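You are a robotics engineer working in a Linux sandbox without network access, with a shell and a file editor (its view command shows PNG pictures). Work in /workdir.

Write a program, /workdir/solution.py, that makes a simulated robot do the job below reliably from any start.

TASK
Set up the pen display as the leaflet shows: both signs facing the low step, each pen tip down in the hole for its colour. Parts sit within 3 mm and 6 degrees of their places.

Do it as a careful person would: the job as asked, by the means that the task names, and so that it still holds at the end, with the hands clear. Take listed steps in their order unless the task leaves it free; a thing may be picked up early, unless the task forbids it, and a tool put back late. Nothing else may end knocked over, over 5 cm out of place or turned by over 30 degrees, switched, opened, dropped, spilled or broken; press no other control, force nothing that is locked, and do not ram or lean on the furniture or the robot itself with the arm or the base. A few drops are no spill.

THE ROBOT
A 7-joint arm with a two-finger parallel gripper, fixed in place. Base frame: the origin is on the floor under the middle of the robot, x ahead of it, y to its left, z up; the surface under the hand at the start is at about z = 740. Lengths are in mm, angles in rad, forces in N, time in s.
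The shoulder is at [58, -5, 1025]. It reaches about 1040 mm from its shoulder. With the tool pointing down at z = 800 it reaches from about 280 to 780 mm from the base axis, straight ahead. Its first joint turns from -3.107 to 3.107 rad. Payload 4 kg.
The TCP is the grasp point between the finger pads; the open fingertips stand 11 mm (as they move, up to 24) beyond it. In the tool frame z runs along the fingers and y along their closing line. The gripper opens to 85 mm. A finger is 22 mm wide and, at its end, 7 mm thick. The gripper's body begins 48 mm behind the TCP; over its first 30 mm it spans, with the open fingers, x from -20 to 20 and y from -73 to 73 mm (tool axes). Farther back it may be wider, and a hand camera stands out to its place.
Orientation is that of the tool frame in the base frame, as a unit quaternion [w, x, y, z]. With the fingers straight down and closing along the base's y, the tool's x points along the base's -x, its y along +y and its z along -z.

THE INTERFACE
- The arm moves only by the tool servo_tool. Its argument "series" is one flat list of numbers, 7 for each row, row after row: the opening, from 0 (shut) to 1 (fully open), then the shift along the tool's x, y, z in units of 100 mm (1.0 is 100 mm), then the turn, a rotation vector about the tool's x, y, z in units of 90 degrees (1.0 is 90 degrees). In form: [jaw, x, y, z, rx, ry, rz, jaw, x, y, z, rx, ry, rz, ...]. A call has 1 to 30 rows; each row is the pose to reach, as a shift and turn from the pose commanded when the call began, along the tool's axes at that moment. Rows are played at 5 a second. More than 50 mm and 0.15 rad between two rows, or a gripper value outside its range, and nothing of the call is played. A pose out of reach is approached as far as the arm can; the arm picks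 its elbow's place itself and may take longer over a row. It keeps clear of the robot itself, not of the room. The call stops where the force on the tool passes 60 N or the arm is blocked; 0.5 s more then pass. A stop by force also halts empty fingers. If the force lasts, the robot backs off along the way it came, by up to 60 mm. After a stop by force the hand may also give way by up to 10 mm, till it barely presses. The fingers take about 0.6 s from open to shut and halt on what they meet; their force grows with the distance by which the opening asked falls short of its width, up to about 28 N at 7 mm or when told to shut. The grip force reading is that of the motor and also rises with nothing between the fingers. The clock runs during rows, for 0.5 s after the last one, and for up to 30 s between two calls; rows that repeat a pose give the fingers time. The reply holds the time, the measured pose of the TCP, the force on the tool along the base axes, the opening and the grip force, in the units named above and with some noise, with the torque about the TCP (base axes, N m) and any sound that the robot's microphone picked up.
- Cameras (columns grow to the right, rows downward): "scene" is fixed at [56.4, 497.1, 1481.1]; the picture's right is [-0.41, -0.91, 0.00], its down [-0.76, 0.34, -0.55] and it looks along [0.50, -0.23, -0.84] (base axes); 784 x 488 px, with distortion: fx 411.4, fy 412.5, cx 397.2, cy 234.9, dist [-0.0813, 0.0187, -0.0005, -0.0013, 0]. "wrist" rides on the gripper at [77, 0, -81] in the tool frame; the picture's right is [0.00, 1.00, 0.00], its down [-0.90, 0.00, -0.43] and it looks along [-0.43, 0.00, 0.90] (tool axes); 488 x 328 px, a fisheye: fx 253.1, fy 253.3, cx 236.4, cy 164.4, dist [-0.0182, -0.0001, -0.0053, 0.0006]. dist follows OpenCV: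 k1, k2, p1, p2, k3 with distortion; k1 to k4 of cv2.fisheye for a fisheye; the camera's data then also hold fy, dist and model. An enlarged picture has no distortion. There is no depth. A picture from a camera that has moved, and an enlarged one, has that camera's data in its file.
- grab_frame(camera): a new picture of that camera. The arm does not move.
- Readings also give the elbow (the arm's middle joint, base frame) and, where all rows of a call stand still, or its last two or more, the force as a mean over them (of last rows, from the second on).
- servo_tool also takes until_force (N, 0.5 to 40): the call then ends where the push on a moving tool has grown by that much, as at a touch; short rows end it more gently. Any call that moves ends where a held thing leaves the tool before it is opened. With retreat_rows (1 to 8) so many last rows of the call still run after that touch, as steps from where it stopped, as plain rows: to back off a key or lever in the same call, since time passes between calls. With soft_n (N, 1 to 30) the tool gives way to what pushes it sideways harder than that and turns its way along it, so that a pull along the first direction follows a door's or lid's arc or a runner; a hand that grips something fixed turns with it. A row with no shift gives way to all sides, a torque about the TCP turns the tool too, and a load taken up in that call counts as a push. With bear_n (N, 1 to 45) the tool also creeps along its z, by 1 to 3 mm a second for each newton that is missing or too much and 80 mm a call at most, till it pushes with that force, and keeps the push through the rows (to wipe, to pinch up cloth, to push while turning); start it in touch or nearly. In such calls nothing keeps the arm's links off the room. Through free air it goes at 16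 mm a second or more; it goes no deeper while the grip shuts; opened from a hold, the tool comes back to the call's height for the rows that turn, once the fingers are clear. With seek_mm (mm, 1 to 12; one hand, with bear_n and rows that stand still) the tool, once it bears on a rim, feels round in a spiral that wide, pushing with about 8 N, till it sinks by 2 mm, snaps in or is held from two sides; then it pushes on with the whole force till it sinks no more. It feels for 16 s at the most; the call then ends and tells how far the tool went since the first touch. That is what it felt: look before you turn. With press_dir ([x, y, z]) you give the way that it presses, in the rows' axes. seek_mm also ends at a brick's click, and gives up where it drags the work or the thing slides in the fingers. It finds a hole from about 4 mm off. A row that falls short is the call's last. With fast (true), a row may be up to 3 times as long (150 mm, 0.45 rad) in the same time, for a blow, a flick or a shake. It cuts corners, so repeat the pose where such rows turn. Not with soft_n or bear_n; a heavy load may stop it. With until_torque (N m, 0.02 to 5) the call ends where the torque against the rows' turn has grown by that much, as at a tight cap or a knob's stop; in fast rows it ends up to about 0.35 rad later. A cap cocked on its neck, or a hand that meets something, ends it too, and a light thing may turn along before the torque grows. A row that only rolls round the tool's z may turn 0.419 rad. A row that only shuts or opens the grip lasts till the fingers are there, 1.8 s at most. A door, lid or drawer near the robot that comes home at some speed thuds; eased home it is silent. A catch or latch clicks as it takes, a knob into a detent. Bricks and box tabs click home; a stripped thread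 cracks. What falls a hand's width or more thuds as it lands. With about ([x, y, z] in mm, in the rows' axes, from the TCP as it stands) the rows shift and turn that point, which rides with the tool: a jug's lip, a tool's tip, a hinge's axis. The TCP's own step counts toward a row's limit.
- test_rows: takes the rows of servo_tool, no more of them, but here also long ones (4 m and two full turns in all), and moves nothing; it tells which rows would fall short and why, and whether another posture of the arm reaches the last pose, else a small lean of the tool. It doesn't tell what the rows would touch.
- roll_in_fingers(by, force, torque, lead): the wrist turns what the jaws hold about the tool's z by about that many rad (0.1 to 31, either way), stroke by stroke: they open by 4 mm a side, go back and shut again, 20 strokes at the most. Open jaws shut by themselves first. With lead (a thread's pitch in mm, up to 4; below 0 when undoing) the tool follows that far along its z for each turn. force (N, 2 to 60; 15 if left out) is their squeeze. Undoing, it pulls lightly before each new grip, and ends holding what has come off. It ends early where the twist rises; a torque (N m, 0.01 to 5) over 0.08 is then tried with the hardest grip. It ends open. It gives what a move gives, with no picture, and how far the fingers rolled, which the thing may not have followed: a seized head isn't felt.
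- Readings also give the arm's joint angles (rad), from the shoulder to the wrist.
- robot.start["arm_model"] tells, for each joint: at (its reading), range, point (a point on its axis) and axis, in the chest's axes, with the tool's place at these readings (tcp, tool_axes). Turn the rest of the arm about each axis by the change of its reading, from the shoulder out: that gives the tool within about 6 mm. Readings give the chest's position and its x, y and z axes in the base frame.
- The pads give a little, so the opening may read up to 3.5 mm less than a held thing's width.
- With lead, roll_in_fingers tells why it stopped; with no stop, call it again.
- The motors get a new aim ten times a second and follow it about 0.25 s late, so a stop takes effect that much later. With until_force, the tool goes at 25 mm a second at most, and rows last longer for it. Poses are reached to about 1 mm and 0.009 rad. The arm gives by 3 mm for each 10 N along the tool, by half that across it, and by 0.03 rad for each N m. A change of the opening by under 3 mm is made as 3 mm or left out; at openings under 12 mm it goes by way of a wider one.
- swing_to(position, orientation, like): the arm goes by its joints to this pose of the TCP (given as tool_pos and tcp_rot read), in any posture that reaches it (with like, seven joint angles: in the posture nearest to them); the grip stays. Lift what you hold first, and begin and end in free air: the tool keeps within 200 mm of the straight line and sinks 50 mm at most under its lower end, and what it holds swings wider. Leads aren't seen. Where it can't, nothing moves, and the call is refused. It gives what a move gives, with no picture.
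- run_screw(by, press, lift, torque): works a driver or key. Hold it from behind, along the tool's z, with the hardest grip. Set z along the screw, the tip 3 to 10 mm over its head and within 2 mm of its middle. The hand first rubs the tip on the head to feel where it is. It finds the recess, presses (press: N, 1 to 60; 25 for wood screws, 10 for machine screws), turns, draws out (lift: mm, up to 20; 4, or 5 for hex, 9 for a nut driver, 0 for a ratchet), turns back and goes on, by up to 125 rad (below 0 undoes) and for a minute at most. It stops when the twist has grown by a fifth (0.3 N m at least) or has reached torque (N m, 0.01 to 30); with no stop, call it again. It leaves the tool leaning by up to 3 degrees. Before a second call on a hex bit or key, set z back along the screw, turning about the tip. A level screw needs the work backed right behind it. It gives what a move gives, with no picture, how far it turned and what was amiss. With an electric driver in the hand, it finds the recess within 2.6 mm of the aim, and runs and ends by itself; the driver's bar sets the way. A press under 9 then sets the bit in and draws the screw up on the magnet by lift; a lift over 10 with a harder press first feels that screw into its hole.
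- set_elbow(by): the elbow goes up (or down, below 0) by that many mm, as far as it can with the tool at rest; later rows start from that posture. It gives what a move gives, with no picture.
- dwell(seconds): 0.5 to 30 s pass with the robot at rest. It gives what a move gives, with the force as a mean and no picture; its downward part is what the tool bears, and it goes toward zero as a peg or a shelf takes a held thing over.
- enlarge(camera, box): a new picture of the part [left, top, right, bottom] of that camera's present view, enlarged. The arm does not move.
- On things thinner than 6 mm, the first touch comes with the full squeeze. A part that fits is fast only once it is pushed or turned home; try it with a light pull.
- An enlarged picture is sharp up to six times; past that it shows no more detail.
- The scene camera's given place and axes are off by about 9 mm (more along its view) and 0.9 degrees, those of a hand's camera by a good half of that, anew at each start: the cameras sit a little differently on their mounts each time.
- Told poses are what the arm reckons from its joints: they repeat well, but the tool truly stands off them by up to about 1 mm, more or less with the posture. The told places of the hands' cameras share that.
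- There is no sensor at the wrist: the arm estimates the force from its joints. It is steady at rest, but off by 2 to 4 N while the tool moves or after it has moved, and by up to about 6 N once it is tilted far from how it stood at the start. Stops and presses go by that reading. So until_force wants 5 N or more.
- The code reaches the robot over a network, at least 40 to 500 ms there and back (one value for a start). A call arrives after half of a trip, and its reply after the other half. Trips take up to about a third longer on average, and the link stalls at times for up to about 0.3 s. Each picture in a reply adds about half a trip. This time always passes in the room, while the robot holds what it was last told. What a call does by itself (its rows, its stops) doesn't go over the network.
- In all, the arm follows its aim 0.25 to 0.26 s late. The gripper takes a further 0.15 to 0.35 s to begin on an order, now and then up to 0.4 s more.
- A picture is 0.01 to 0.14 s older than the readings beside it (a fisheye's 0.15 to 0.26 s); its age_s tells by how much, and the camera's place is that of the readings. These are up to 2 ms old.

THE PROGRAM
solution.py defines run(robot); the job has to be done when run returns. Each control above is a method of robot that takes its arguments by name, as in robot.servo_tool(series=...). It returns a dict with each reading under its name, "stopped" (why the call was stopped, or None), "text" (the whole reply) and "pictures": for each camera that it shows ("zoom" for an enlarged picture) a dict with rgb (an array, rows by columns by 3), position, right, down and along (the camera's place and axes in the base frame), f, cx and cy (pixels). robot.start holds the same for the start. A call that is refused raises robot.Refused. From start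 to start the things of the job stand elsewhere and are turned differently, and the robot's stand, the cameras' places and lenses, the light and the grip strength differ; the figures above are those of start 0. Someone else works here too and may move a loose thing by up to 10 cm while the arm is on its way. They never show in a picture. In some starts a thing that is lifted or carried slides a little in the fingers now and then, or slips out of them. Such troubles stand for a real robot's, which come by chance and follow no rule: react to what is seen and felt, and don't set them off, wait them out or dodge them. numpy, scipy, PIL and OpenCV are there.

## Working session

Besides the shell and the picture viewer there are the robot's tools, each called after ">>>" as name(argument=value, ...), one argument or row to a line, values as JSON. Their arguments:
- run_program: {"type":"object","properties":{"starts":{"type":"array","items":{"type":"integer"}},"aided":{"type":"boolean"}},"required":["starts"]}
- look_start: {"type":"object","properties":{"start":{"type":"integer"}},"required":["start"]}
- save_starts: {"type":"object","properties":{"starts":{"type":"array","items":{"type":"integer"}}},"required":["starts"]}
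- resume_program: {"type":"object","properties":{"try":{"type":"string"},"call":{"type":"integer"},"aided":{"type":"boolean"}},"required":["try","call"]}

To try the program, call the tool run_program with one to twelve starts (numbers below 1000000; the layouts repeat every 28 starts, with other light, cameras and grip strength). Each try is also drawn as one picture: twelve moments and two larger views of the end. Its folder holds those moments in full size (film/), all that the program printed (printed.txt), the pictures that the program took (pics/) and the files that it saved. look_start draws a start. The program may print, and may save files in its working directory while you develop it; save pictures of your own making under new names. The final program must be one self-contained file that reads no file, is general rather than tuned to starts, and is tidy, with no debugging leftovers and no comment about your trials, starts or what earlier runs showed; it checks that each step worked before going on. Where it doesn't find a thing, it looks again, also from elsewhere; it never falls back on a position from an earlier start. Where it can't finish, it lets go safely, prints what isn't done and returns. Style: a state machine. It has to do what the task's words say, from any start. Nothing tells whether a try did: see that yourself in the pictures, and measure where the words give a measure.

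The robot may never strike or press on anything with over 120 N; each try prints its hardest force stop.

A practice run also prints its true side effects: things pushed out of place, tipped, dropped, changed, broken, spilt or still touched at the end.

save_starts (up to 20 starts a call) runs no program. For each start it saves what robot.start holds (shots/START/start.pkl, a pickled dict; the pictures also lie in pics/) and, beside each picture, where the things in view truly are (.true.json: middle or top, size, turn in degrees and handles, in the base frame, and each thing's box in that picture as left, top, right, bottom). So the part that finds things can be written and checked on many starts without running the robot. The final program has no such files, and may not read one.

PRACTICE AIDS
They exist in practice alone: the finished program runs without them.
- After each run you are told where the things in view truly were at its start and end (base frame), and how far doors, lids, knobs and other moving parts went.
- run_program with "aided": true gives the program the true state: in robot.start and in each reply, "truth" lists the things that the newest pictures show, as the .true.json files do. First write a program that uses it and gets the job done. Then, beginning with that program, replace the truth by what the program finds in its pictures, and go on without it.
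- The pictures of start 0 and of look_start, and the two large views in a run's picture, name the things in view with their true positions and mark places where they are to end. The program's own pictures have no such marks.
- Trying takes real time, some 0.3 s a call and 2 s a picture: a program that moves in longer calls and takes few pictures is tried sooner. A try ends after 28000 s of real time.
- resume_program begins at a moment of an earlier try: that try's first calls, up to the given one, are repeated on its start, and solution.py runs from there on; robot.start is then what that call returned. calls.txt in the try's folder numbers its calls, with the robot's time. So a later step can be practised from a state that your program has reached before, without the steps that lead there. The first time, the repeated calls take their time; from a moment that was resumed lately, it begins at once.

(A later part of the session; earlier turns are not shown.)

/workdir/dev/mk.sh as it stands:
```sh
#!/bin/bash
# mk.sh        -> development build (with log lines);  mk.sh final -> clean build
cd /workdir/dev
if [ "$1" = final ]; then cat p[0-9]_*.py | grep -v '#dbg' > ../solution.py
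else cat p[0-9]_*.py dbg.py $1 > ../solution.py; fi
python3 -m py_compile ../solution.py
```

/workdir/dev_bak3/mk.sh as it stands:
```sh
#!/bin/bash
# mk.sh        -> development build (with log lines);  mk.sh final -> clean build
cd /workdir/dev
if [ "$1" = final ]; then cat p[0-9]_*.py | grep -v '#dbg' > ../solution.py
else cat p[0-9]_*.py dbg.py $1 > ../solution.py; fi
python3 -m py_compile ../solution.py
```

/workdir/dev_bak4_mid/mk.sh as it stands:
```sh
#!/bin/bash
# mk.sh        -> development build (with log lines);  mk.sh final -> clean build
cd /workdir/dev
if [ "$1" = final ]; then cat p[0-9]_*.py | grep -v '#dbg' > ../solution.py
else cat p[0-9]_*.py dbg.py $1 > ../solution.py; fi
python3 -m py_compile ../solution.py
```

```bash
cd /workdir/runs; awk '/search riser/{f=1} f' 025_start23/log.txt | cut -c1-250 | head -100
```

```text
[71] search riser
  guesses [([380.9, 516.2, 760.0, 0.0, 0.0, -0.7], 0.97, 271), ([384.5, 513.3, 758.7, -0.1, -0.0, 2.5], 0.95, 232), ([378.5, 517.9, 763.8, 0.1, -0.1, 2.5], 0.9, 250), ([457.9, 316.3, 760.9, -0.1, 0.0, 0.8], 0.63, 125)]
  loose [0.699]
  examine [381.592 514.336 757.543  -0.      0.     -0.659] 0.7 348 True
  guesses [([380.5, 513.3, 761.9, -0.0, -0.0, -0.7], 0.86, 97), ([410.7, 1099.9, 766.2, -0.3, -0.2, -1.4], 0.55, 132), ([429.8, 1109.8, 763.1, 0.1, -0.0, -1.8], 0.54, 87), ([348.1, 538.5, 762.1, -0.0, 0.0, -0.7], 0.58, 62)]
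  way 30.0 level 1077
  travel miss 239.9881542822989 0.9255918324712572 None [ 1.302  1.216  0.457  0.04  -0.464  0.963 -1.262]
  way 30.0 level 1078
  travel miss 175.68542499955512 1.262497799502219 None [ 1.285  1.342  0.489  0.052 -0.567  0.494 -1.194]
TROUBLE the hand did not get there 110.0 85.3 None
[110] recover riser
[114] survey riser
  way 30.0 level 1123
  holder base [ 0.004  0.324  0.234 -0.     0.     0.   ] 1.0 418
  holder pen board [-0.702  0.152  0.131  0.001  0.     0.003] 0.97 738
  holder parts board [ 0.134 -1.308 -0.236  0.001  0.001  0.001] 0.88 1178
  part [-0.162 -0.39  -0.186 -0.001  0.001  0.001] 0.89 383
  part [-0.184 -0.275 -0.05  -0.001  0.    -0.   ] 0.89 381
  part [-0.133  0.357  0.248  0.     0.001 -0.001] 0.99 349
  part [-0.039  0.41   0.145  0.     0.001 -0.001] 0.99 347
[132] search riser
  guesses [([381.7, 514.0, 760.8, -0.0, -0.0, -0.7], 0.91, 197), ([383.1, 512.2, 758.5, -0.1, 0.0, 2.5], 0.93, 174), ([378.6, 518.6, 764.0, 0.1, -0.1, 2.5], 0.87, 188), ([456.0, 318.4, 760.7, 0.0, 0.1, 0.8], 0.59, 124)]
  loose [0.735]
  examine [381.982 514.388 757.307  -0.      0.     -0.663] 0.73 366 True
  guesses [([380.3, 513.8, 762.2, -0.0, -0.0, -0.7], 0.89, 100), ([427.5, 1110.4, 766.7, -0.1, 0.2, 1.4], 0.62, 98), ([405.6, 1174.4, 740.7, 0.0, 0.0, 1.3], 0.51, 101), ([426.6, 1115.1, 762.8, 0.0, 0.0, -1.9], 0.56, 61)]
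  way 30.0 level 1079
  travel miss 247.20797167796337 0.9468587141410513 None [ 1.323  1.215  1.018  0.082 -1.031  0.937 -1.232]
  way 30.0 level 1077
  travel miss 178.90425715277502 1.3158801355170713 None [ 1.286  1.372  1.042  0.037 -1.114  0.436 -1.197]
TROUBLE the hand did not get there 168.2 85.3 None
[168] recover riser
[171] survey riser
  way 30.0 level 1122
  holder base [-0.152  0.043 -0.032 -0.     0.     0.   ] 1.0 418
  holder pen board [ 0.332  0.143  0.09   0.001  0.    -0.001] 0.97 738
  holder parts board [-0.135  0.05   0.051  0.001  0.001 -0.   ] 0.88 1172
  part [ 0.015 -0.135 -0.145 -0.001 -0.001 -0.001] 0.9 378
  part [ 0.018 -0.104 -0.027 -0.    -0.    -0.   ] 0.88 379
  part [ 0.093 -0.038  0.13   0.     0.001 -0.   ] 0.99 347
  part [ 0.035 -0.126  0.176  0.     0.001 -0.   ] 0.99 348
[190] search riser
  guesses [([377.9, 518.4, 763.9, 0.1, -0.1, 2.5], 0.92, 257), ([380.2, 516.2, 759.7, 0.0, 0.0, -0.7], 0.95, 206), ([382.9, 512.8, 758.7, -0.1, 0.0, 2.5], 0.93, 184), ([456.1, 318.8, 760.4, 0.0, 0.1, 0.8], 0.59, 124)]
  loose [0.683]
  examine [381.734 514.264 757.358   0.      0.      2.483] 0.68 340 True
  loose [0.739]
  examine [381.359 514.349 757.358   0.      0.      2.481] 0.74 368 True
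  guesses [([380.6, 514.1, 762.2, -0.0, -0.0, -0.7], 0.87, 92), ([294.5, 566.1, 761.7, 0.0, -0.1, -2.4], 0.53, 105), ([347.8, 538.9, 761.8, -0.0, 0.0, -0.6], 0.56, 67)]
  way 30.0 level 1080
  way 22.4 level 980
  loose [0.164]
  examine [290.364 563.002 768.135   0.116  -0.529  -2.331] 0.16 65 True
  way 21.3 level 979
  way 21.8 level 979
  loose [0.452]
  examine [350.461 538.805 757.358  -0.     -0.     -0.656] 0.45 225 True
  way 30.0 level 1079
  guesses [([383.1, 514.3, 758.6, -0.0, -0.0, 2.5], 0.91, 253), ([381.3, 514.3, 760.6, 0.0, 0.0, -0.6], 0.89, 247), ([378.1, 514.1, 764.4, 0.0, -0.0, 2.5], 0.86, 241), ([364.9, 522.3, 767.0, 0.1, 0.2, -0.5], 0.65, 180)]
  guesses [([384.3, 514.1, 761.6, -0.0, 0.0, -0.7], 0.99, 214), ([381.6, 516.2, 758.0, -0.0, 0.0, -0.7], 0.99, 214), ([391.1, 509.5, 770.0, -0.0, -0.0, -0.7], 0.91, 196), ([415.7, 488.6, 761.3, -0.1, -0.0, -0.6], 0.77, 212)]
  loose [0.586]
  examine [381.732 514.217 757.358  -0.     -0.     -0.657] 0.59 292 True
  guesses [([379.2, 515.0, 760.2, -0.0, 0.0, -0.7], 0.97, 272), ([347.2, 540.0, 761.7, -0.0, 0.0, -0.7], 0.74, 165), ([364.8, 526.7, 766.7, 0.4, -0.1, 2.4], 0.72, 156), ([454.1, 311.7, 760.3, -0.1, -0.0, 0.8], 0.58, 98)]
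  loose [0.447]
  examine [367.166 525.858 762.374   0.265  -0.08    2.463] 0.45 229 True
[290] choose riser
[290] approach left side
  plan base [-75.   0.   0.   0.   0.   0.] grasp [ 0.    16.    72.    -2.002  2.002  0.406] 0.5
  way 21.5 level 978
  part [-1.237  0.153  0.49  -0.     0.002  0.001] 0.97 264
[303] take left side
  grip 5.9 [ 0.6  0.  -0.7] [-0.577 -0.504  0.233  0.003 -0.001 -0.005]
[311] carry left side
  way 19.6 level 923
  steps [-0.586 -0.793  2.544  0.017  0.002 -0.004] 0.79 107
  holder base [-0.492 -0.741 -0.775  0.     0.001  0.   ] 0.98 360
[321] insert left side
  holder base [0.151 0.    0.348 0.    0.001 0.   ] 0.96 350
  felt 2.877518979457932 [-1.6  2.3 -0.5] stopped in row 11: the force o
  down  [-0.061 -0.314  2.877  0.     0.004  0.001] [-0.607 -2.735 -0.5  ]
  steps [-0.237 -0.174 -2.009 -0.016 -0.    -0.002] 0.8 115
  seen  [-0.305 -0.488  0.869 -0.016  0.004 -0.   ]
[325] release left side
[330] check left side
  part [-0.201  0.399 -0.145 -0.     0.003 -0.001] 0.89 183
  settle [-0.201  0.399 -0.145 -0.     0.003 -0.001]
[330] choose left side
[330] approach right side
  plan base [75.  0.  0.  0.  0.  0.] grasp [ 0.    16.    72.    -2.002  2.002  0.406] 0.5
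  way 19.5 level 986
  part [-0.879 -0.164  0.247  0.     0.002  0.   ] 0.97 252
[337] take right side
  grip 5.9 [-0.1 -2.3 -0.5] [ 0.243  0.01  -0.735  0.001 -0.    -0.002]
[345] carry right side
  way 19.7 level 925
TROUBLE the fingers are empty 347.9 0.0 stopped in row 11: the held thing left the tool; the commanded pose is now the measured one
[348] recover right side
[352] survey right side
  holder base [ 0.301  0.237  0.467 -0.     0.    -0.   ] 0.94 561
  holder pen board [-0.338  0.078  0.089  0.001 -0.     0.001] 0.9 727
  holder parts board [ 0.006  0.912  0.517 -0.     0.    -0.001] 0.9 626
  part [ 0.029 -0.135 -0.354 -0.     0.     0.001] 1.0 331
```

View /workdir/runs/025_start23/film/11_725s.png

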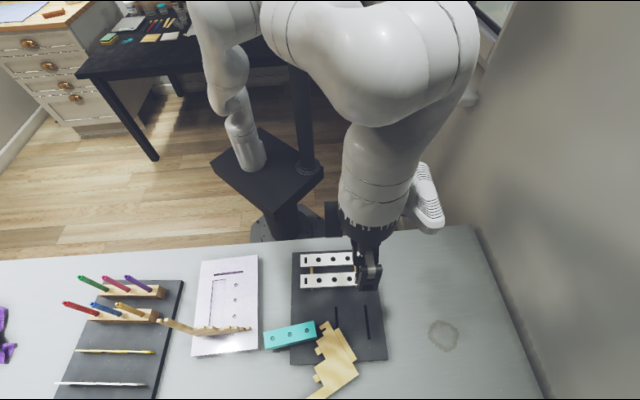

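```bash
cd /workdir/runs; awk '/approach price/{f=1} /approach header/{f=0} /inspect/{f=1} f' 025_start45/log.txt | cut -c1-220 | head -40; for r in 025_*; do awk '/insert price/{f=1} /choose price/{f=0} f' $r/log.txt | grep "down\|settle" | head -4; done
```

```text
[387] approach price sign
  plan base [  0. -54.   4.   0.   0.   0.] grasp [ 4.     0.    36.     3.142  0.     0.   ] 6.3
  way 18.0 level 992
  part [ 1.059 -0.98   0.055  0.012  0.    -0.001] 0.98 160
[395] take price sign
  grip 4.1 [ 0.4  0.4 -0.2] [ 0.134 -0.326 -0.389  0.003 -0.004  0.001]
[404] carry price sign
  way 18.0 level 937
  part [ 0.285 -0.434 -0.    -0.     0.    -0.001] 0.44 46
  holder base [ 0.081 -0.763 -0.031  0.    -0.001  0.002] 0.89 561
[421] insert price sign
  holder base [-0.3   -0.311  0.289  0.001 -0.    -0.002] 0.88 475
  down  [-0.223 -0.287  7.895  0.067  0.017  0.004] [-1.571 -1.074  4.   ]
  part [ 0.226 -0.415  0.     0.001  0.    -0.003] 0.55 56
  seen  [-0.223 -0.287  7.895  0.067  0.017  0.004]
[426] release price sign
[432] check price sign
  way 30.0 level 933
  holder base [-0.601  0.919 -0.443 -0.    -0.001  0.003] 0.82 563
  part [-0.637 -0.844 -0.012 -0.004 -0.     0.009] 0.88 227
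  settle [-0.637 -0.844 -0.012 -0.004 -0.     0.009]
[440] choose price sign
[745] inspect 
  way 30.0 level 1103
  holder base [ 1.091  0.316  0.11   0.    -0.002 -0.001] 0.79 1016
  holder base [ 0.013 -0.004 -0.146  0.001 -0.002 -0.002] 0.76 973
  inspect price sign [-1.914 -1.942  0.278  0.018  0.     0.031] 0.94 461
TROUBLE it has left its place 755.5 19.2 None
[756] recover price sign
[761] survey price sign
  holder base [-0.354 -0.414  0.085 -0.    -0.002  0.001] 0.83 849
  holder pen board [ 0.341  0.133  0.397 -0.     0.     0.003] 0.93 474
  holder parts board [-1.089  3.154 -0.737 -0.     0.     0.002] 0.9 218
[775] search price sign
  guesses [([437.7, 445.2, 768.2, 0.1, 0.2, 2.5], 0.89, 223), ([437.6, 445.3, 768.1, 0.1, 0.2, 2.5], 0.89, 222), ([414.5, 459.5, 766.6, 0.6, 1.9, 1.8], 0.85, 227), ([414.5, 459.5, 766.5, -1.5, 0.5, -0.5], 0.81, 223)]
  loose [0.81]
  print 0.12 0.028503237
  print 0.03 0.028269295
  examine [439.017 450.05  769.439  -0.087   0.026   2.523] 0.81 388 True
  settle [-1.124 -1.554  1.624 -0.002  0.068  0.03 ]
  down  [-0.562  1.078  3.971  0.068  0.001  0.001] [ 1.46  -0.888  0.5  ]
  settle [-0.203  0.086 -0.195 -0.     0.    -0.   ]
  down  [0.116 0.23  3.637 0.064 0.003 0.005] [1.063 3.453 0.   ]
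  settle [ 0.377  0.081 -0.169  0.004 -0.    -0.   ]
  down  [ 0.129  0.838  3.585  0.071 -0.004  0.001] [ 0.061 -0.215 -0.2  ]
  settle [ 0.642  0.276 -0.15   0.004 -0.     0.001]
  down  [-0.223 -0.287  7.895  0.067  0.017  0.004] [-1.571 -1.074  4.   ]
  settle [-0.637 -0.844 -0.012 -0.004 -0.     0.009]
  down  [-0.546  0.865  3.961  0.068  0.002 -0.002] [ 1.544  1.214 -1.   ]
  settle [-0.473  0.231 -0.209  0.007 -0.     0.002]
  down  [-0.472  1.129  4.196  0.068  0.002  0.002] [-0.499  0.037  2.   ]
  settle [-0.534  0.374 -0.124  0.002 -0.     0.   ]
  down  [-0.494  0.05   8.144  0.074 -0.011 -0.008] [ 1.433 -1.398  7.7  ]
  settle [-0.336  0.163 -0.205  0.006  0.    -0.001]
```

```bash
cd /workdir && ls dev && wc -l dev/p*.py solution.py && cat mk.sh && cat dev/p1_geom.py
```

```text
a.png
b.png
c.png
cat.py
dbg.py
downs.py
held_data.py
hooks.py
lay.py
lib0.py
m0.png
m12.png
m18.png
m24.png
m6.png
mk.sh
mode.txt
mont.py
off.py
p1_geom.py
p2_vision.py
p3_arm.py
p4_world.py
p5_look.py
p6_move.py
p7_job.py
plan_test.py
rec_test.py
rect.py
summ.py
t.py
t2.py
x_run.py
   221 dev/p1_geom.py
   255 dev/p2_vision.py
   193 dev/p3_arm.py
   290 dev/p4_world.py
   145 dev/p5_look.py
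   166 dev/p6_move.py
   474 dev/p7_job.py
    29 dev/plan_test.py
  1749 solution.py
  3522 totalcat: mk.sh: No such file or directory
```

```bash
cd /workdir && cat dev/p4_world.py
```

```text
# ---------------------------------------------------------------- the things on the table

class Thing:
    """Something with a shape. Its pose is local, in the frame of the holder that it rests on, if it has one."""

    def __init__(self, name, shape):
        self.name, self.shape, self.holder, self.local = name, shape, None, None

    @property
    def known(self):
        return self.local is not None and (self.holder is None or self.holder.known)

    @property
    def T(self):
        return self.local if self.holder is None else self.holder.T @ self.local

    @property
    def centre(self):
        return apply(self.T, self.shape.middle)

    def set(self, T):
        self.local = T if self.holder is None else inv(self.holder.T) @ T


class Holder(Thing):
    """The base or a board: it lies level on the table, with its top at this height."""

    def __init__(self, name, shape, outline, height):
        super().__init__(name, shape)
        self.outline, self.height = outline, height

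    def set(self, T):
        self.local = flat(T[0, 3], T[1, 3], np.clip(T[2, 3], self.height - 1.5, self.height + 1.5), yaw_of(T))


class Seat:
    """A place for a part on a holder.

    Heights count from the seated part: it first touches at sink and is surely in below caught. The hand aims
    for drop, with the part's top tipped toward the front by tilt."""

    def __init__(self, holder, local, sink=0.0, caught=4.0, drop=-1.5, tilt=0.0):
        self.holder, self.local = holder, local
        self.sink, self.caught, self.drop, self.tilt = sink, caught, drop, tilt

    @property
    def T(self):
        return self.holder.T @ self.local


class Part(Thing):
    """A piece of the display, due at this step. seat is its place on the base; place is the seat that it now sits in."""

    def __init__(self, name, step, kind, place, seat, hue=None):
        super().__init__(name, kind.shape)
        self.step, self.kind, self.seat, self.hue = step, kind, seat, hue
        self.place = self.last_pose = None
        self.troubles = 0
        if place:
            self.sit(place, place.local)

    @property
    def done(self):
        return self.place is self.seat

    def sit(self, place, local):
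        self.place, self.holder, self.local = place, place.holder, local

    def rest_on(self, holder, T):
        self.place, self.holder = None, holder
        self.set(T)

    def lose(self):
        if self.known:
            self.last_pose = self.T
        self.place = self.holder = self.local = None


class Grasp:
    """The tool's pose in the part's frame, the part's width there and the gaps for taking it and for letting go."""

    def __init__(self, T, widths, cost=0.0):
        self.T, self.widths, self.cost = T, widths, cost
        self.width, self.opening, self.parting = widths


class Kind:
    """How a sort of part is handled.

    play is the doubt about it in its seat; spins are the turns about its upright axis that leave it the same;
    lies are the turns from upright to the ways it can lie on the table; a fit with a share of clear_fit leaves no doubt."""

    def __init__(self, shape, grasps, play, spins, lies, clear_fit=0.78):
        self.shape, self.grasps, self.play, self.spins, self.lies = shape, grasps, play, spins, lies
        self.clear_fit = clear_fit
        self.points = np.vstack([box_points(box) for box in shape.boxes])
        self.balance = np.unique(np.round(self.points / 7), axis=0).mean(0) * 7

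    def alike(self, A, B):
        """Whether the part takes up much the same room at both poses."""
        a, b = apply(A, self.points[::9]), apply(B, self.points)
        return np.linalg.norm(a[:, None] - b, axis=2).min(1).max() < 9

    def lying(self, lie, x, y, z, yaw=0.0):
        """Its pose when it lies in this way on a surface at height z, with its centre of mass over x, y."""
        T = pose(turn=lie) @ shift(*-self.balance)
        return flat(x, y, z - apply(T, self.shape.points)[:, 2].min(), yaw) @ T


def both_ends(x, z, widths, lean=0.0, cost=0.0):
    """Grasps across a long part with the camera toward either end."""
    return [Grasp(flat(0, 0, 0, yaw) @ hand_down((x, 0, z), 0, lean), widths, cost) for yaw in HALF_TURNS]


def lying_grasps(frames, widths, thickness):
    """Grasps with the fingertips on a part that lies down; the slanted ones can stand it up.

    In each frame x points up from the lying part and z toward the end that will be on top."""
    grasps, reach = [], finger_reach(widths[0])
    for slant in (0.65, 0.92, np.pi / 2, 2.0):
        for camera, sign in ((0, 1), (np.pi, -1)):
            hand = hand_down((0, 0, 0), camera, sign * slant) @ shift(0, 0, 6 - reach)
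            lowest = apply(hand, [(11, 0, reach), (-11, 0, reach)])[:, 0].min()
            grasps += [Grasp(frame @ shift(0.5 - thickness / 2 - lowest) @ hand, widths, 14) for frame in frames]
    return grasps


def side_grasps():
    """Best is the grasp over the centre of mass, leaning away from the post; the others need less reach."""
    places = [(16, 72, 0.4, 0), (16, 72, 0.52, 2)] + [(-22, z, lean, 5 + 10 * lean + (z - 42) / 20)
                                                      for lean in (0, 0.12, 0.24, 0.36, 0.48) for z in (42, 60)]
    return ([Grasp(hand_down((0, y, z), -np.pi / 2, lean), (6, 22, 20), cost) for y, z, lean, cost in places]
            + lying_grasps([flat(0, 57, z, yaw) for z in (112, 160) for yaw in HALF_TURNS], (22, 34, 32), 6))


def rail_grasps():
    """Best is the deep grasp; the others need less room."""
    places = [(-6, 15.8, 45, 0), (-6, 21.5, 46, 3), (-6, 21.5, 42, 4), (-30, 21.5, 42, 6), (30, 21.5, 42, 6)]
    return [grasp for x, z, opening, cost in places for grasp in both_ends(x, z, (36, opening, min(opening, 44)), 0, cost)]


def sign_grasps(height, z, widths):
    frames = [flat(0, 0, height / 2, yaw) @ pose(turn=(0, np.pi / 2, 0)) @ flat(0, 0, 0, face)
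              for yaw in HALF_TURNS for face in (np.pi / 2, -np.pi / 2)]
    return ([grasp for x in (4, 30, 55) for lean in (0, 0.2, -0.2, 0.4, -0.4, 0.6, -0.6)
             for grasp in both_ends(x, z + 8 * abs(lean), widths, lean, x / 20 + 5 * abs(lean))]
            + lying_grasps(frames, (height, height + 10, height + 8), 4))


HALF_TURNS, QUARTER_TURNS, EIGHTH_TURNS = (np.arange(n) * 2 * np.pi / n for n in (2, 4, 8))
UPRIGHT, X_UP, X_DOWN = (0, 0, 0), (0, -np.pi / 2, 0), (0, np.pi / 2, 0)
Y_UP, Y_DOWN = (np.pi / 2, 0, 0), (-np.pi / 2, 0, 0)
SIGN_PLAY = doubt([1.5, 1.5, 0.7], [0.03, 0.003, 0.008])

SIDES = Kind(SIDE, side_grasps(), doubt([1.5, 1.5, 0.7], [0.004, 0.012, 0.01]), [0], [X_UP, X_DOWN])
RISERS = Kind(RISER, both_ends(-6, 30, (36, 52, 44)) + both_ends(-6, 42, (36, 48, 44), 0, 3) + both_ends(-6, 50, (36, 43, 44), 0, 6),
              doubt([2, 2, 1], [0.01, 0.01, 0.02]), HALF_TURNS, [UPRIGHT])
RAILS = Kind(RAIL, rail_grasps(), doubt([2, 2, 0.7], [0.005, 0.005, 0.02]), HALF_TURNS, [UPRIGHT])
PRICES = Kind(PRICE, sign_grasps(32, 36, (4, 20, 8)), SIGN_PLAY, [0], [Y_UP, Y_DOWN])
HEADERS = Kind(HEADER, sign_grasps(50, 41, (4, 20, 18)), SIGN_PLAY, [0], [Y_UP, Y_DOWN])
PENS = Kind(PEN, [Grasp(hand_down((0, 0, 134), yaw), (11, 28, 19)) for yaw in QUARTER_TURNS]
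            + lying_grasps([shift(0, 0, z) for z in (45, 90, 122)], (11, 24, 19), 11),
            doubt([1, 1, 1], [0.02, 0.02, 1e-4], shift(0, 0, 40)), QUARTER_TURNS, [X_UP], 0.68)
STAND = (SIDES, RISERS, RAILS)

RISER_HUE = 182

# The leaflet's pens, back row first, with their hue in degrees and their seats.
PEN_SEATS = [("green", 147, (-40, 24, 25.5)), ("blue", 220, (0, 24, 25.5)), ("purple", 263, (40, 24, 25.5)),
             ("red", 354, (-40, -22, -6.5)), ("gold", 39, (0, -22, -6.5)), ("pink", 330, (40, -22, -6.5))]


class World:
    """What is known of the table's things. The parts are listed in the leaflet's order.

    rests are the boards' seats for each kind; spots are where a part can be laid down or stood on end for a new grasp."""

    def __init__(self, hand):
        self.hand = hand
        base = self.base = Holder("base", BASE, BASE, TABLE_Z + 24)
        parts_board = self.parts_board = Holder("parts board", PARTS_BOARD, PARTS_BOARD, TABLE_Z + 18)
        pen_board = self.pen_board = Holder("pen board", PEN_BOARD, PARTS_BOARD, TABLE_Z + 18)
        self.holders = [base, pen_board, parts_board]
        side_slots = [Seat(parts_board, shift(x, 55, 0), 14) for x in (0, -75)]
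        rail_rests = [Seat(parts_board, shift(0, y, 8), 2) for y in (-109, -52)]
        sign_slots = [Seat(pen_board, shift(0, y, -8), 8, 5.5) for y in (40, 105)]
        sockets = [Seat(pen_board, shift(x, y, 0), 40, 25, drop=2) for y in (-100, -40) for x in (-60, 0, 60)]
        self.rests = {SIDES: side_slots, RISERS: [], RAILS: rail_rests, PRICES: sign_slots, HEADERS: sign_slots,
                      PENS: sockets}
        self.spots = {kind: [Seat(holder, kind.lying(lie, x, y, 0, yaw)) for lie in kind.lies for yaw in yaws]
                      for kind, holder, x, y, yaws in ((SIDES, base, 30, 0, EIGHTH_TURNS),
                                                       (RISERS, parts_board, 0, 62, ()), (RAILS, parts_board, 0, 62, ()),
                                                       (PRICES, parts_board, 0, 62, EIGHTH_TURNS),
                                                       (HEADERS, parts_board, 0, 62, EIGHTH_TURNS),
                                                       (PENS, parts_board, 0, 55, QUARTER_TURNS[1::2]))}
        for kind in (PRICES, HEADERS):
            self.spots[kind] += [Seat(parts_board, kind.lying(end, 0, 55, -14, yaw), 14, 8)
                                 for end in (X_UP, X_DOWN) for yaw in QUARTER_TURNS[1::2]]
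        self.riser = Part("riser", 2, RISERS, None, Seat(base, shift(0, 24, -6), 6, 2.5), RISER_HUE)
        self.signs = [Part("price sign", 5, PRICES, sign_slots[0], Seat(base, shift(0, -54, 4), 22, 10.5, 4, 0.07)),
                      Part("header sign", 5, HEADERS, sign_slots[1], Seat(base, shift(0, 57, 164), 26, 9.5))]
        self.pens = [Part(f"{colour} pen", 6, PENS, socket, Seat(base, shift(*at), 63, 45, 2), hue)
                     for (colour, hue, at), socket in zip(PEN_SEATS, sockets)]
        self.parts = [Part("left side", 1, SIDES, side_slots[0], Seat(base, shift(-75, 0, 0), 14)),
                      Part("right side", 1, SIDES, side_slots[1], Seat(base, shift(75, 0, 0), 14)),
                      self.riser,
                      Part("low rail", 3, RAILS, rail_rests[0], Seat(base, shift(0, -22, 48), 12)),
                      Part("high rail", 4, RAILS, rail_rests[1], Seat(base, shift(0, 24, 80), 12)),
                      *self.signs, *self.pens]

    def free(self, seats):
        return [seat for seat in seats if all(part.place is not seat for part in self.parts)]

    def seats_for(self, part):
        """The free seats on the boards and the base that the part would fit."""
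        return self.free(self.rests[part.kind] + [other.seat for other in self.parts if other.kind is part.kind])

    def stopovers(self, part):
        """The rests and spots that have room for the part."""
        return [seat for seat in self.free(self.rests[part.kind]) + self.spots[part.kind]
                if self.gap(apply(seat.T, part.kind.points), part, seat.holder) > 3]

    def dressed(self, holder):
        """The holder with the parts in its seats as one shape, and what else may hide it."""
        load = [part for part in self.parts if part.holder is holder and part.place]
        shape = joined([(holder.shape, (0, 0, 0))] + [(part.shape, part.place.local[:3, 3]) for part in load])
        return shape, self.solids(holder, *load)

    def standing(self, *left_out):
        return [t for t in self.holders + self.parts if t.known and t not in left_out and t.holder is not self.hand]

    def solids(self, *left_out):
        """What may hide edges in a picture."""
        things = [t for t in self.holders + self.parts if t.known and t not in left_out]
        return [(t.shape.boxes, t.T, -0.3 if t in self.holders else 2.2 if t.shape is PEN else 0.6) for t in things]

    def gap(self, points, *left_out):
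        """The least distance of the points from the table and the things on it, up to 30; below zero inside of one."""
        least = min(30.0, points[:, 2].min() - TABLE_Z)
        for thing in self.standing(*left_out):
            local = apply(inv(thing.T), points)
            local = local[((local > thing.shape.low - 30) & (local < thing.shape.high + 30)).all(1)]
            if len(local):
                boxes = thing.shape.boxes
                outside = np.maximum(boxes[:, 0] - local[:, None], local[:, None] - boxes[:, 1]).max(2)
                least = min(least, outside.min() - 1.6 * (thing.shape is PEN))
        return least

    def can_be_at(self, part, T):
        """Whether the part can be at T: in or at one of its seats, or not sunk into the table or a holder."""
        seats = self.seats_for(part) + [spot for spot in self.spots[part.kind] if spot.sink]
        return (any(apart(seat.T, T)[0] < 35 and seat.T[:3, 2] @ T[:3, 2] > 0.7 for seat in seats)
                or self.gap(apply(T, part.kind.points), *self.parts) > -3.5)

    def rested(self, part, T):
        """T made level and set onto the table or a holder, if the part is so near to lying there."""
        points = part.kind.points
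        for lie in part.kind.lies:
            up = T[:3, :3] @ pose(turn=lie)[2, :3]
            if up[2] > np.cos(0.045):
                level = turn_about(apply(T, part.kind.balance), np.cross(up, UP)) @ T
                clearance = self.gap(apply(level, points) + 6 * UP, *self.parts) - 6 - 1.65 * (part.kind is PENS)
                if abs(clearance) < 4:
                    return shift(0, 0, -clearance) @ level
        return T

    def fallen(self, part, T):
        """Where the part would meet something if it fell from T without turning."""
        points = apply(T, part.kind.points)
        return shift(0, 0, -next(h for h in range(0, 1500, 2) if self.gap(points - h * UP, part) < 1)) @ T

    def lift_to_free(self, part, T):
        """How far the part must rise from T to be free of what it sits in or on."""
        points = apply(T, part.kind.points)
        return 5 + next((h for h in range(6, 76, 2) if self.gap(points + h * UP, part) > 1.5), 76)

    def lift_needed(self, points, margin=25.0):
        """How far the points must rise to pass over everything."""
        lift = TABLE_Z + 75 - points[:, 2].min()
        for thing in self.standing():
            level = flat(*thing.T[:3, 3], yaw_of(thing.T))
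            local = apply(inv(level), points)
            corners = apply(inv(level) @ thing.T, thing.shape.corners()).reshape(-1, 8, 3)
            for low, high in zip(corners.min(1), corners.max(1)):
                over = ((local[:, :2] > low[:2] - margin) & (local[:, :2] < high[:2] + margin)).all(1)
                if over.any():
                    lift = max(lift, high[2] + 18 - local[over, 2].min())
        return lift
```

```bash
cd /workdir && cat dev/mk.sh; cat dev/p1_geom.py; cat dev/p3_arm.py
```

```text
#!/bin/bash
# mk.sh        -> development build (with log lines);  mk.sh final -> clean build
cd /workdir/dev
if [ "$1" = final ]; then cat p[0-9]_*.py | grep -v '#dbg' > ../solution.py
else cat p[0-9]_*.py dbg.py $1 > ../solution.py; fi
python3 -m py_compile ../solution.py
"""Assembles the pen display: sides, riser, rails, signs and pens, in the leaflet's order.

Every part is found by fitting its edge model to pictures of the hand camera.
Lengths are in mm, angles in rad, poses are 4 x 4 matrices in the robot's base frame.
"""
from functools import lru_cache

import cv2
import numpy as np
from scipy.optimize import linear_sum_assignment
from scipy.spatial.transform import Rotation

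TABLE_Z = 740.0
UP = np.array([0.0, 0.0, 1.0])


# ---------------------------------------------------------------- poses

def pose(p=(0, 0, 0), turn=(0, 0, 0)):
    T = np.eye(4)
    T[:3, :3] = Rotation.from_rotvec(np.asarray(turn, float)).as_matrix()
    T[:3, 3] = p
    return T


def shift(x=0.0, y=0.0, z=0.0):
    return pose((x, y, z))


def flat(x, y, z, yaw):
    return pose((x, y, z), (0, 0, yaw))


def inv(T):
    out = np.eye(4)
    out[:3, :3] = T[:3, :3].T
    out[:3, 3] = -T[:3, :3].T @ T[:3, 3]
    return out


def apply(T, points):
    return np.asarray(points, float) @ T[:3, :3].T + T[:3, 3]


def twist(T):
    """A pose as six numbers: its shift and its rotation vector."""
    return np.r_[T[:3, 3], Rotation.from_matrix(T[:3, :3]).as_rotvec()]


def untwist(d):
    return pose(d[:3], d[3:])


def turn_about(point, turn):
    return shift(*point) @ pose(turn=turn) @ shift(*-np.asarray(point, float))


def yaw_of(T):
    return np.arctan2(T[1, 0], T[0, 0])


def wrap(angle):
    return (angle + np.pi) % (2 * np.pi) - np.pi


def unit(v):
    return v / (np.linalg.norm(v, axis=-1, keepdims=True) + 1e-12)


def apart(A, B):
    """The distance and the angle between two poses."""
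    d = twist(inv(A) @ B)
    return np.linalg.norm(d[:3]), np.linalg.norm(d[3:])


def hand_down(p, yaw, lean=0.0):
    """Fingers down at p with the camera's side toward yaw; lean tips the wrist toward the camera's side."""
    return flat(*p, yaw) @ pose(turn=(0, lean, 0)) @ pose(turn=(np.pi, 0, 0))


# ---------------------------------------------------------------- shapes

class Shape:
    """Edges to look for and boxes that hide what is behind them."""

    def __init__(self, edges, boxes, spacing=2.5):
        self.boxes = np.array(boxes, float).reshape(-1, 2, 3)
        self.low, self.high = self.boxes[:, 0].min(0), self.boxes[:, 1].max(0)
        self.middle = (self.low + self.high) / 2
        self.edges, points, tangents = edges, [], []
        for a, b in np.array(edges, float):
            length = np.linalg.norm(b - a)
            n = max(3 if length > 3.5 else 1, int(length / spacing))
            along = 0.5 + (np.arange(n) - (n - 1) / 2) / n * max(0.6, 1 - 2 / length)
            points.append(a + along[:, None] * (b - a))
            tangents.append(np.tile((b - a) / length, (n, 1)))
        self.points, self.tangents = np.vstack(points), np.vstack(tangents)

    def corners(self):
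        return np.array([[b[i, 0], b[j, 1], b[k, 2]] for b in self.boxes
                         for i in (0, 1) for j in (0, 1) for k in (0, 1)])


def ray_hits(eye, points, boxes, margin):
    """Which rays from eye to the points pass through one of the boxes, grown by margin."""
    rays = points - eye
    rays = np.where(np.abs(rays) < 1e-9, 1e-9, rays)[:, None]
    a, b = (boxes[:, 0] - margin - eye) / rays, (boxes[:, 1] + margin - eye) / rays
    enter, leave = np.minimum(a, b).max(2), np.maximum(a, b).min(2)
    return ((enter < leave) & (enter < 1) & (leave > 0)).any(1)


def loop(points):
    return list(zip(points, points[1:] + points[:1]))


def rectangle(x, y, z, dx, dy):
    return loop([(x + i * dx / 2, y + j * dy / 2, z) for i, j in ((-1, -1), (1, -1), (1, 1), (-1, 1))])


def circle(x, y, z, diameter):
    """Short tangents all round a circle."""
    r, edges = diameter / 2, []
    for a in np.arange(16) * np.pi / 8:
        c, s = np.cos(a), np.sin(a)
        edges.append(((x + r * c + s, y + r * s - c, z), (x + r * c - s, y + r * s + c, z)))
    return edges


def block(dx, dy, z0, z1, x=0.0, y=0.0):
    return [(x - dx / 2, y - dy / 2, z0), (x + dx / 2, y + dy / 2, z1)]


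def block_edges(dx, dy, z0, z1, x=0.0, y=0.0):
    top, bottom = rectangle(x, y, z1, dx, dy), rectangle(x, y, z0, dx, dy)
    return top + bottom + [(a[0], b[0]) for a, b in zip(top, bottom)]


def plate_edges(profile, place, thickness):
    """Edges of a plate cut to a profile; place(u, v, w) gives the point at depth w."""
    faces = [[place(u, v, w) for u, v in profile] for w in (-thickness / 2, thickness / 2)]
    return loop(faces[0]) + loop(faces[1]) + list(zip(*faces))


def side_shape():
    profile = [(-40, -14), (40, -14), (40, 0), (68, 0), (68, 190), (61.4, 190), (59.4, 188), (59.4, 178),
               (54.6, 178), (54.6, 188), (52.6, 190), (46, 190), (46, 80), (32, 80), (32, 92), (16, 92), (16, 80),
               (2, 80), (2, 48), (-14, 48), (-14, 60), (-30, 60), (-30, 48), (-43, 48), (-43, 26), (-49.6, 26),
               (-51.6, 24), (-51.6, 14), (-56.4, 14), (-56.4, 24), (-58.4, 26), (-66, 26), (-66, 0), (-40, 0)]
    spans = [(-40, 40, -14, 1), (-66, 68, 0, 14), (-66, -56.4, 0, 25), (-51.6, 68, 0, 25), (-43, 68, 0, 48),
             (-30, -14, 0, 60), (2, 68, 0, 80), (16, 32, 0, 92), (46, 68, 0, 178), (46, 54.6, 0, 189),
             (59.4, 68, 0, 189)]
    return Shape(plate_edges(profile, lambda u, v, w: (w, u, v), 6),
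                 [[(-3, a, z0), (3, b, z1)] for a, b, z0, z1 in spans])


def sign_shape(height, notch):
    half = [(69.6, 0), (71.4, 1.8), (71.4, notch), (78.6, notch), (78.6, 1.8), (80.4, 0), (95, 0),
            (95, height - 4), (91, height)]
    profile = half + [(-u, v) for u, v in half[::-1]]
    return Shape(plate_edges(profile, lambda u, v, w: (u, w, v), 4),
                 [block(190, 4, notch, height - 4), block(182, 4, notch, height), block(142.8, 4, 0, height),
                  block(16.4, 4, 0, height - 4, x=86.8), block(16.4, 4, 0, height - 4, x=-86.8)])


def joined(pieces):
    """One shape made of several, each given with its shift. Pens only hide things in it."""
    edges = [(np.add(a, at), np.add(b, at)) for shape, at in pieces if shape is not PEN for a, b in shape.edges]
    return Shape(edges, np.vstack([shape.boxes + at for shape, at in pieces]), spacing=4)


def holes(y, z, diameter):
    return [edge for x in (-40, 0, 40) for edge in circle(x, y, z, diameter)]


BASE = Shape(rectangle(0, 0, 0, 240, 160) + rectangle(-75, 0, 0, 6.5, 80.6) + rectangle(75, 0, 0, 6.5, 80.6)
             + rectangle(0, 24, 0, 120.8, 36.8) + holes(-22, 0, 10), [block(240, 160, -24, 0)])
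SIDE = side_shape()
SIDE_STEPS = Shape([(a, b) for a, b in SIDE.edges if a[0] != b[0]], SIDE.boxes, spacing=1.2)
RISER = Shape(block_edges(120, 36, 0, 38) + holes(0, 38, 10), [block(120, 36, 0, 38)])
RAIL = Shape(block_edges(180, 36, 0, 8) + holes(0, 8, 13.5) + rectangle(-75, 0, 8, 7, 17) + rectangle(75, 0, 8, 7, 17),
             [block(180, 36, 0, 8)])
HEADER = sign_shape(50, 12)
PRICE = sign_shape(32, 10)
PEN = Shape(block_edges(11, 11, 0, 145), [block(7.7, 7.7, 14, 136), block(1, 1, 0, 145)])
PEN_PROFILE = np.array([(0, 0.7), (20, 5.5), (134, 5.5), (137, 4), (137.1, 2.8), (145, 2.5)])
PARTS_BOARD = Shape(block_edges(230, 280, -18, 0),
                    [block(230, 280, -18, 0), block(8, 104, 0, 8, -62, -80), block(8, 104, 0, 8, 62, -80)], spacing=4)
PEN_BOARD = Shape(block_edges(230, 280, -18, 0) + block_edges(160, 28, 0, 40, y=-100) + block_edges(160, 28, 0, 40, y=-40),
                  [block(230, 280, -18, 0), block(160, 28, 0, 40, y=-100), block(160, 28, 0, 40, y=-40)], spacing=4)


def finger_reach(width):
    """How far the fingertips stand beyond the TCP."""
    return 24.5 - 13 * (width / 85) ** 2


def hand_boxes(width):
    """Boxes round the hand in the tool frame, at this opening."""
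    w, tip = width / 2, finger_reach(width)
    fingers = [(11, w, w + 9, tip - 8, tip), (11, w, w + 14, tip - 38, tip - 8),
               (19, max(w - 8, 1), min(w + 30, 73), tip - 55, tip - 38), (19, 1, min(w + 46, 73), -48, tip - 55)]
    boxes = [[(-x, min(s * a, s * b), z0), (x, max(s * a, s * b), z1)] for x, a, b, z0, z1 in fingers for s in (-1, 1)]
    links = [block(42, 2 * min(w + 53, 73), -58, -46), block(42, 2 * min(w + 62, 73), -85, -58)]
    return np.array(boxes + links + [block(76, 76, -300, -85), block(20, 36, -128, -85, x=-48)], float)


@lru_cache(maxsize=None)
def hand_points(width):
    """Points all over the hand and its cameras, in the tool frame."""
    cameras = [block(62, 30, -125, -80, x=69), block(34, 92, -175, -140, x=55)]
    return np.vstack([box_points(box) for box in list(hand_boxes(width)) + cameras])


def box_points(box, spacing=7.0):
    """Points on the faces of a box."""
    low, high = np.asarray(box, float)
    ticks = [np.linspace(a, b, 2 + int((b - a) / spacing)) for a, b in zip(low, high)]
    points = np.stack(np.meshgrid(*ticks), -1).reshape(-1, 3)
    return points[((points == low) | (points == high)).any(1)]


# ---------------------------------------------------------------- arm and cameras

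class Trouble(Exception):
    """A step did not work out."""


def reading_pose(reply):
    w, x, y, z = reply["tcp_rot"]
    return pose(reply["tool_pos"], Rotation.from_quat([x, y, z, w]).as_rotvec())


def camera_pose(picture):
    axes = np.array([picture["right"], picture["down"], picture["along"]], float).T
    return pose(picture["position"], Rotation.from_matrix(axes).as_rotvec())


class Arm:
    """Moves the tool to poses in the base frame. T is where it stands, aim where it would if nothing pushed it."""

    known = True

    def __init__(self, robot):
        self.robot = robot
        self.jaw = 1.0
        self.note(robot.start)
        self.aim = self.T
        model = robot.start["arm_model"]
        shoulder, elbow, wrist = (np.array(model["point"][k], float) for k in (1, 3, 5))
        self.shoulder = np.array([*model["point"][0][:2], shoulder[2]]) + robot.start["chest position"]
        self.wrist = np.array([0, 0, -np.linalg.norm(wrist - model["tcp"])])
        self.span = np.linalg.norm(elbow - shoulder) + np.linalg.norm(wrist - elbow) - 10

    def note(self, reply):
        self.reply = reply
        self.T = reading_pose(reply)
        self.width = float(reply["grip_width"])
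        self.force = np.array(reply["force"], float)
        self.joints = np.array(reply["joint angles"], float)

    @property
    def holding(self):
        return self.jaw == 0 and self.width > 1.5 and "left the tool" not in str(self.reply["stopped"])

    def series(self, poses):
        back, rows = inv(self.aim), []
        for T in poses:
            d = twist(back @ T)
            rows += [self.jaw, *d[:3] / 100, *d[3:] / (np.pi / 2)]
        return [float(v) for v in rows]

    def play(self, poses, touching=False, **options):
        """Runs through the poses. Tells whether the last one was reached without a stop."""
        for k in range(0, len(poses), 20):
            part = poses[k:k + 20]
            self.note(self.robot.servo_tool(series=self.series(part), **options))
            stopped = bool(self.reply["stopped"])
            unfinished = k + 20 < len(poses)
            self.aim = part[-1] if (touching or unfinished) and not stopped else self.T
            if self.jaw == 0 and not self.holding:
                raise Trouble("the fingers are empty")
            if stopped:
                return False
        return True

    def line(self, goal, step=25.0, start=None):
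        start = self.aim if start is None else start
        turn = Rotation.from_matrix(goal[:3, :3] @ start[:3, :3].T).as_rotvec()
        way = goal[:3, 3] - start[:3, 3]
        n = int(max(1, np.ceil(np.linalg.norm(way) / step), np.ceil(np.linalg.norm(turn) / 0.135)))
        return [shift(*way * k / n) @ turn_about(start[:3, 3], turn * k / n) @ start for k in range(1, n + 1)]

    def move(self, goal, step=25.0, **options):
        return self.play(self.line(goal, step) + [goal], **options)

    def open_to(self, width, goal=None):
        self.jaw = float(np.clip(width / 85, 0, 1))
        self.play([self.aim if goal is None else goal] * 3, touching=True)

    def keep_elbow_up(self):
        if self.reply["elbow"][2] < self.shoulder[2] + 130 and self.stretch(self.T) < -60:
            log("  elbow", self.reply["elbow"], self.joints)  #dbg
            self.note(self.robot.set_elbow(by=300))
            self.aim = self.T
            log("  elbow", self.reply["elbow"], self.joints)  #dbg

    def roll_at(self, goal):
        """The wrist's roll at the goal, with the camera facing away from the robot as zero."""
        return wrap(yaw_of(goal) - np.arctan2(goal[1, 3], goal[0, 3]))

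    def stretch(self, T):
        """By how much the tool at T would be beyond easy reach; below zero if it is within."""
        return np.linalg.norm(apply(T, self.wrist) - self.shoulder) - self.span

    def headroom(self, T):
        """How far the tool can rise from T."""
        way = apply(T, self.wrist) - self.shoulder
        return np.sqrt(max(self.span ** 2 - way[0] ** 2 - way[1] ** 2, 0)) - way[2]

    def reachable(self, T, pivot=None):
        """T, tipped toward the robot about the pivot or the TCP by as much as it takes to reach it."""
        pivot = T[:3, 3] if pivot is None else pivot
        axis = unit(np.cross(pivot - self.shoulder, UP))
        tipped = (turn_about(pivot, axis * lean) @ T for lean in np.arange(0, 1.0, 0.02))
        return next((E for E in tipped if self.stretch(E) <= 0), T)

    def crossing(self, start, goal):
        """Poses on a way between two poses that keeps off the robot's stand and the wrist within its range."""
        sweep_angle = wrap(np.arctan2(goal[1, 3], goal[0, 3]) - np.arctan2(start[1, 3], start[0, 3]))
        roll = self.joints[6] + wrap(self.roll_at(start) - self.joints[6])
        slack = np.clip(self.joints[6] - roll, -0.3, 0.3)
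        spin = wrap(self.roll_at(goal) + slack) - slack - roll + sweep_angle
        if abs(spin) > 5.5 and abs(roll + wrap(spin) - sweep_angle) < np.pi + 0.15:
            spin = wrap(spin)
        tilt = twist(inv(flat(0, 0, 0, spin) @ start) @ goal)[3:]
        way = goal[:3, 3] - start[:3, 3]
        n = int(max(2, np.ceil(np.linalg.norm(way) / 29), np.ceil((abs(spin) + np.linalg.norm(tilt)) / 0.13)))
        least = min(300, *(np.linalg.norm(E[:2, 3] - self.shoulder[:2]) for E in (start, goal)))
        poses = []
        for s in np.arange(n + 1) / n:
            T = flat(0, 0, 0, spin * s) @ start @ pose(turn=tilt * s)
            T[:3, 3] = start[:3, 3] + way * s
            out = T[:2, 3] - self.shoulder[:2]
            T[:2, 3] = self.shoulder[:2] + unit(out) * max(np.linalg.norm(out), least)
            poses.append(T)
        return poses

    def through(self, poses, step=30.0):
        """The poses with so many between them that no row is too long."""
        rows, last = [], self.aim
        for T in poses:
            rows += self.line(T, step, last)
            last = T
        return rows


class Eyes:
    """Takes pictures and keeps the hand camera's true place on the hand."""

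    def __init__(self, robot, arm):
        self.robot, self.arm = robot, arm
        first = robot.start["pictures"]["wrist"]
        self.told_mount = inv(arm.T) @ camera_pose(first)
        self.mount = self.told_mount
        self.lens = self.hand_view(first)

    def hand_view(self, picture):
        return View(picture, camera_pose(picture) @ inv(self.told_mount), self.mount, self.arm.width)

    def wide(self):
        return self.hand_view(self.robot.grab_frame(camera="wrist")["pictures"]["wrist"])

    def close(self, shape, T, others, margin=10):
        """An enlarged picture of the hand camera that holds what it can see of the shape."""
        self.lens.carrier, self.lens.mount, self.lens.width = self.arm.T, self.mount, self.arm.width
        points, _ = visible_edges(shape, T, self.lens, others)
        if not len(points):
            return self.wide()
        pixels = self.lens.pixels(apply(T, points))
        size = np.array(self.lens.valid.shape[::-1], float)
        low, high = np.clip(pixels.min(0) - margin, 0, size), np.clip(pixels.max(0) + margin, 0, size)
        half = np.clip((high - low) / 2, 45, 160)
        middle = np.clip((low + high) / 2, half, size - half)
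        box = [float(v) for v in (*(middle - half), *(middle + half))]
        return self.hand_view(self.robot.enlarge(camera="wrist", box=box)["pictures"]["zoom"])


def calibrate(views, poses, mount):
    """The hand camera's mount and the base's pose that agree best with all views of the base.

    poses holds the base as fitted to each view alone."""
    readings = []
    for view, T in zip(views, poses):
        offsets, weights, _, points = edge_terms(BASE, T, view, [], 1.5)
        at, normals = normals_in(view, inv(view.camera) @ T, *visible_edges(BASE, T, view, []))
        readings.append((view, points, at + offsets[:, None] * normals, normals, weights))
    start = flat(*np.mean([T[:2, 3] for T in poses], 0), TABLE_Z + 24, yaw_of(poses[0]))
    weights = np.concatenate([r[4] for r in readings])
    spread = np.array([5, 5, 5, 0.012, 0.012, 0.012, 20, 20, 0.15, 1e-4, 1e-4, 0.1])

    def misses(x):
        base, eye = start @ untwist(x[6:]), mount @ untwist(x[:6])
        return np.concatenate([((view.project(apply(inv(view.carrier @ eye) @ base, points)) - seen) * normals).sum(1)
                               for view, points, seen, normals, _ in readings])

    x = np.zeros(12)
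    for scale in (100, 10, 3, 1.5, 1, 1, 1):
        miss = misses(x)
        slopes = np.stack([(misses(x + 1e-5 * axis) - miss) / 1e-5 for axis in np.eye(12)], -1)
        w = 0.1 * weights / (1 + (miss / scale) ** 2)
        x -= np.linalg.solve((slopes.T * w) @ slopes + np.diag(spread ** -2.0), (slopes.T * w) @ miss + x / spread ** 2)
    return mount @ untwist(x[:6]), start @ untwist(x[6:]), float(np.percentile(np.abs(misses(x)[weights > 0.2]), 85))
```

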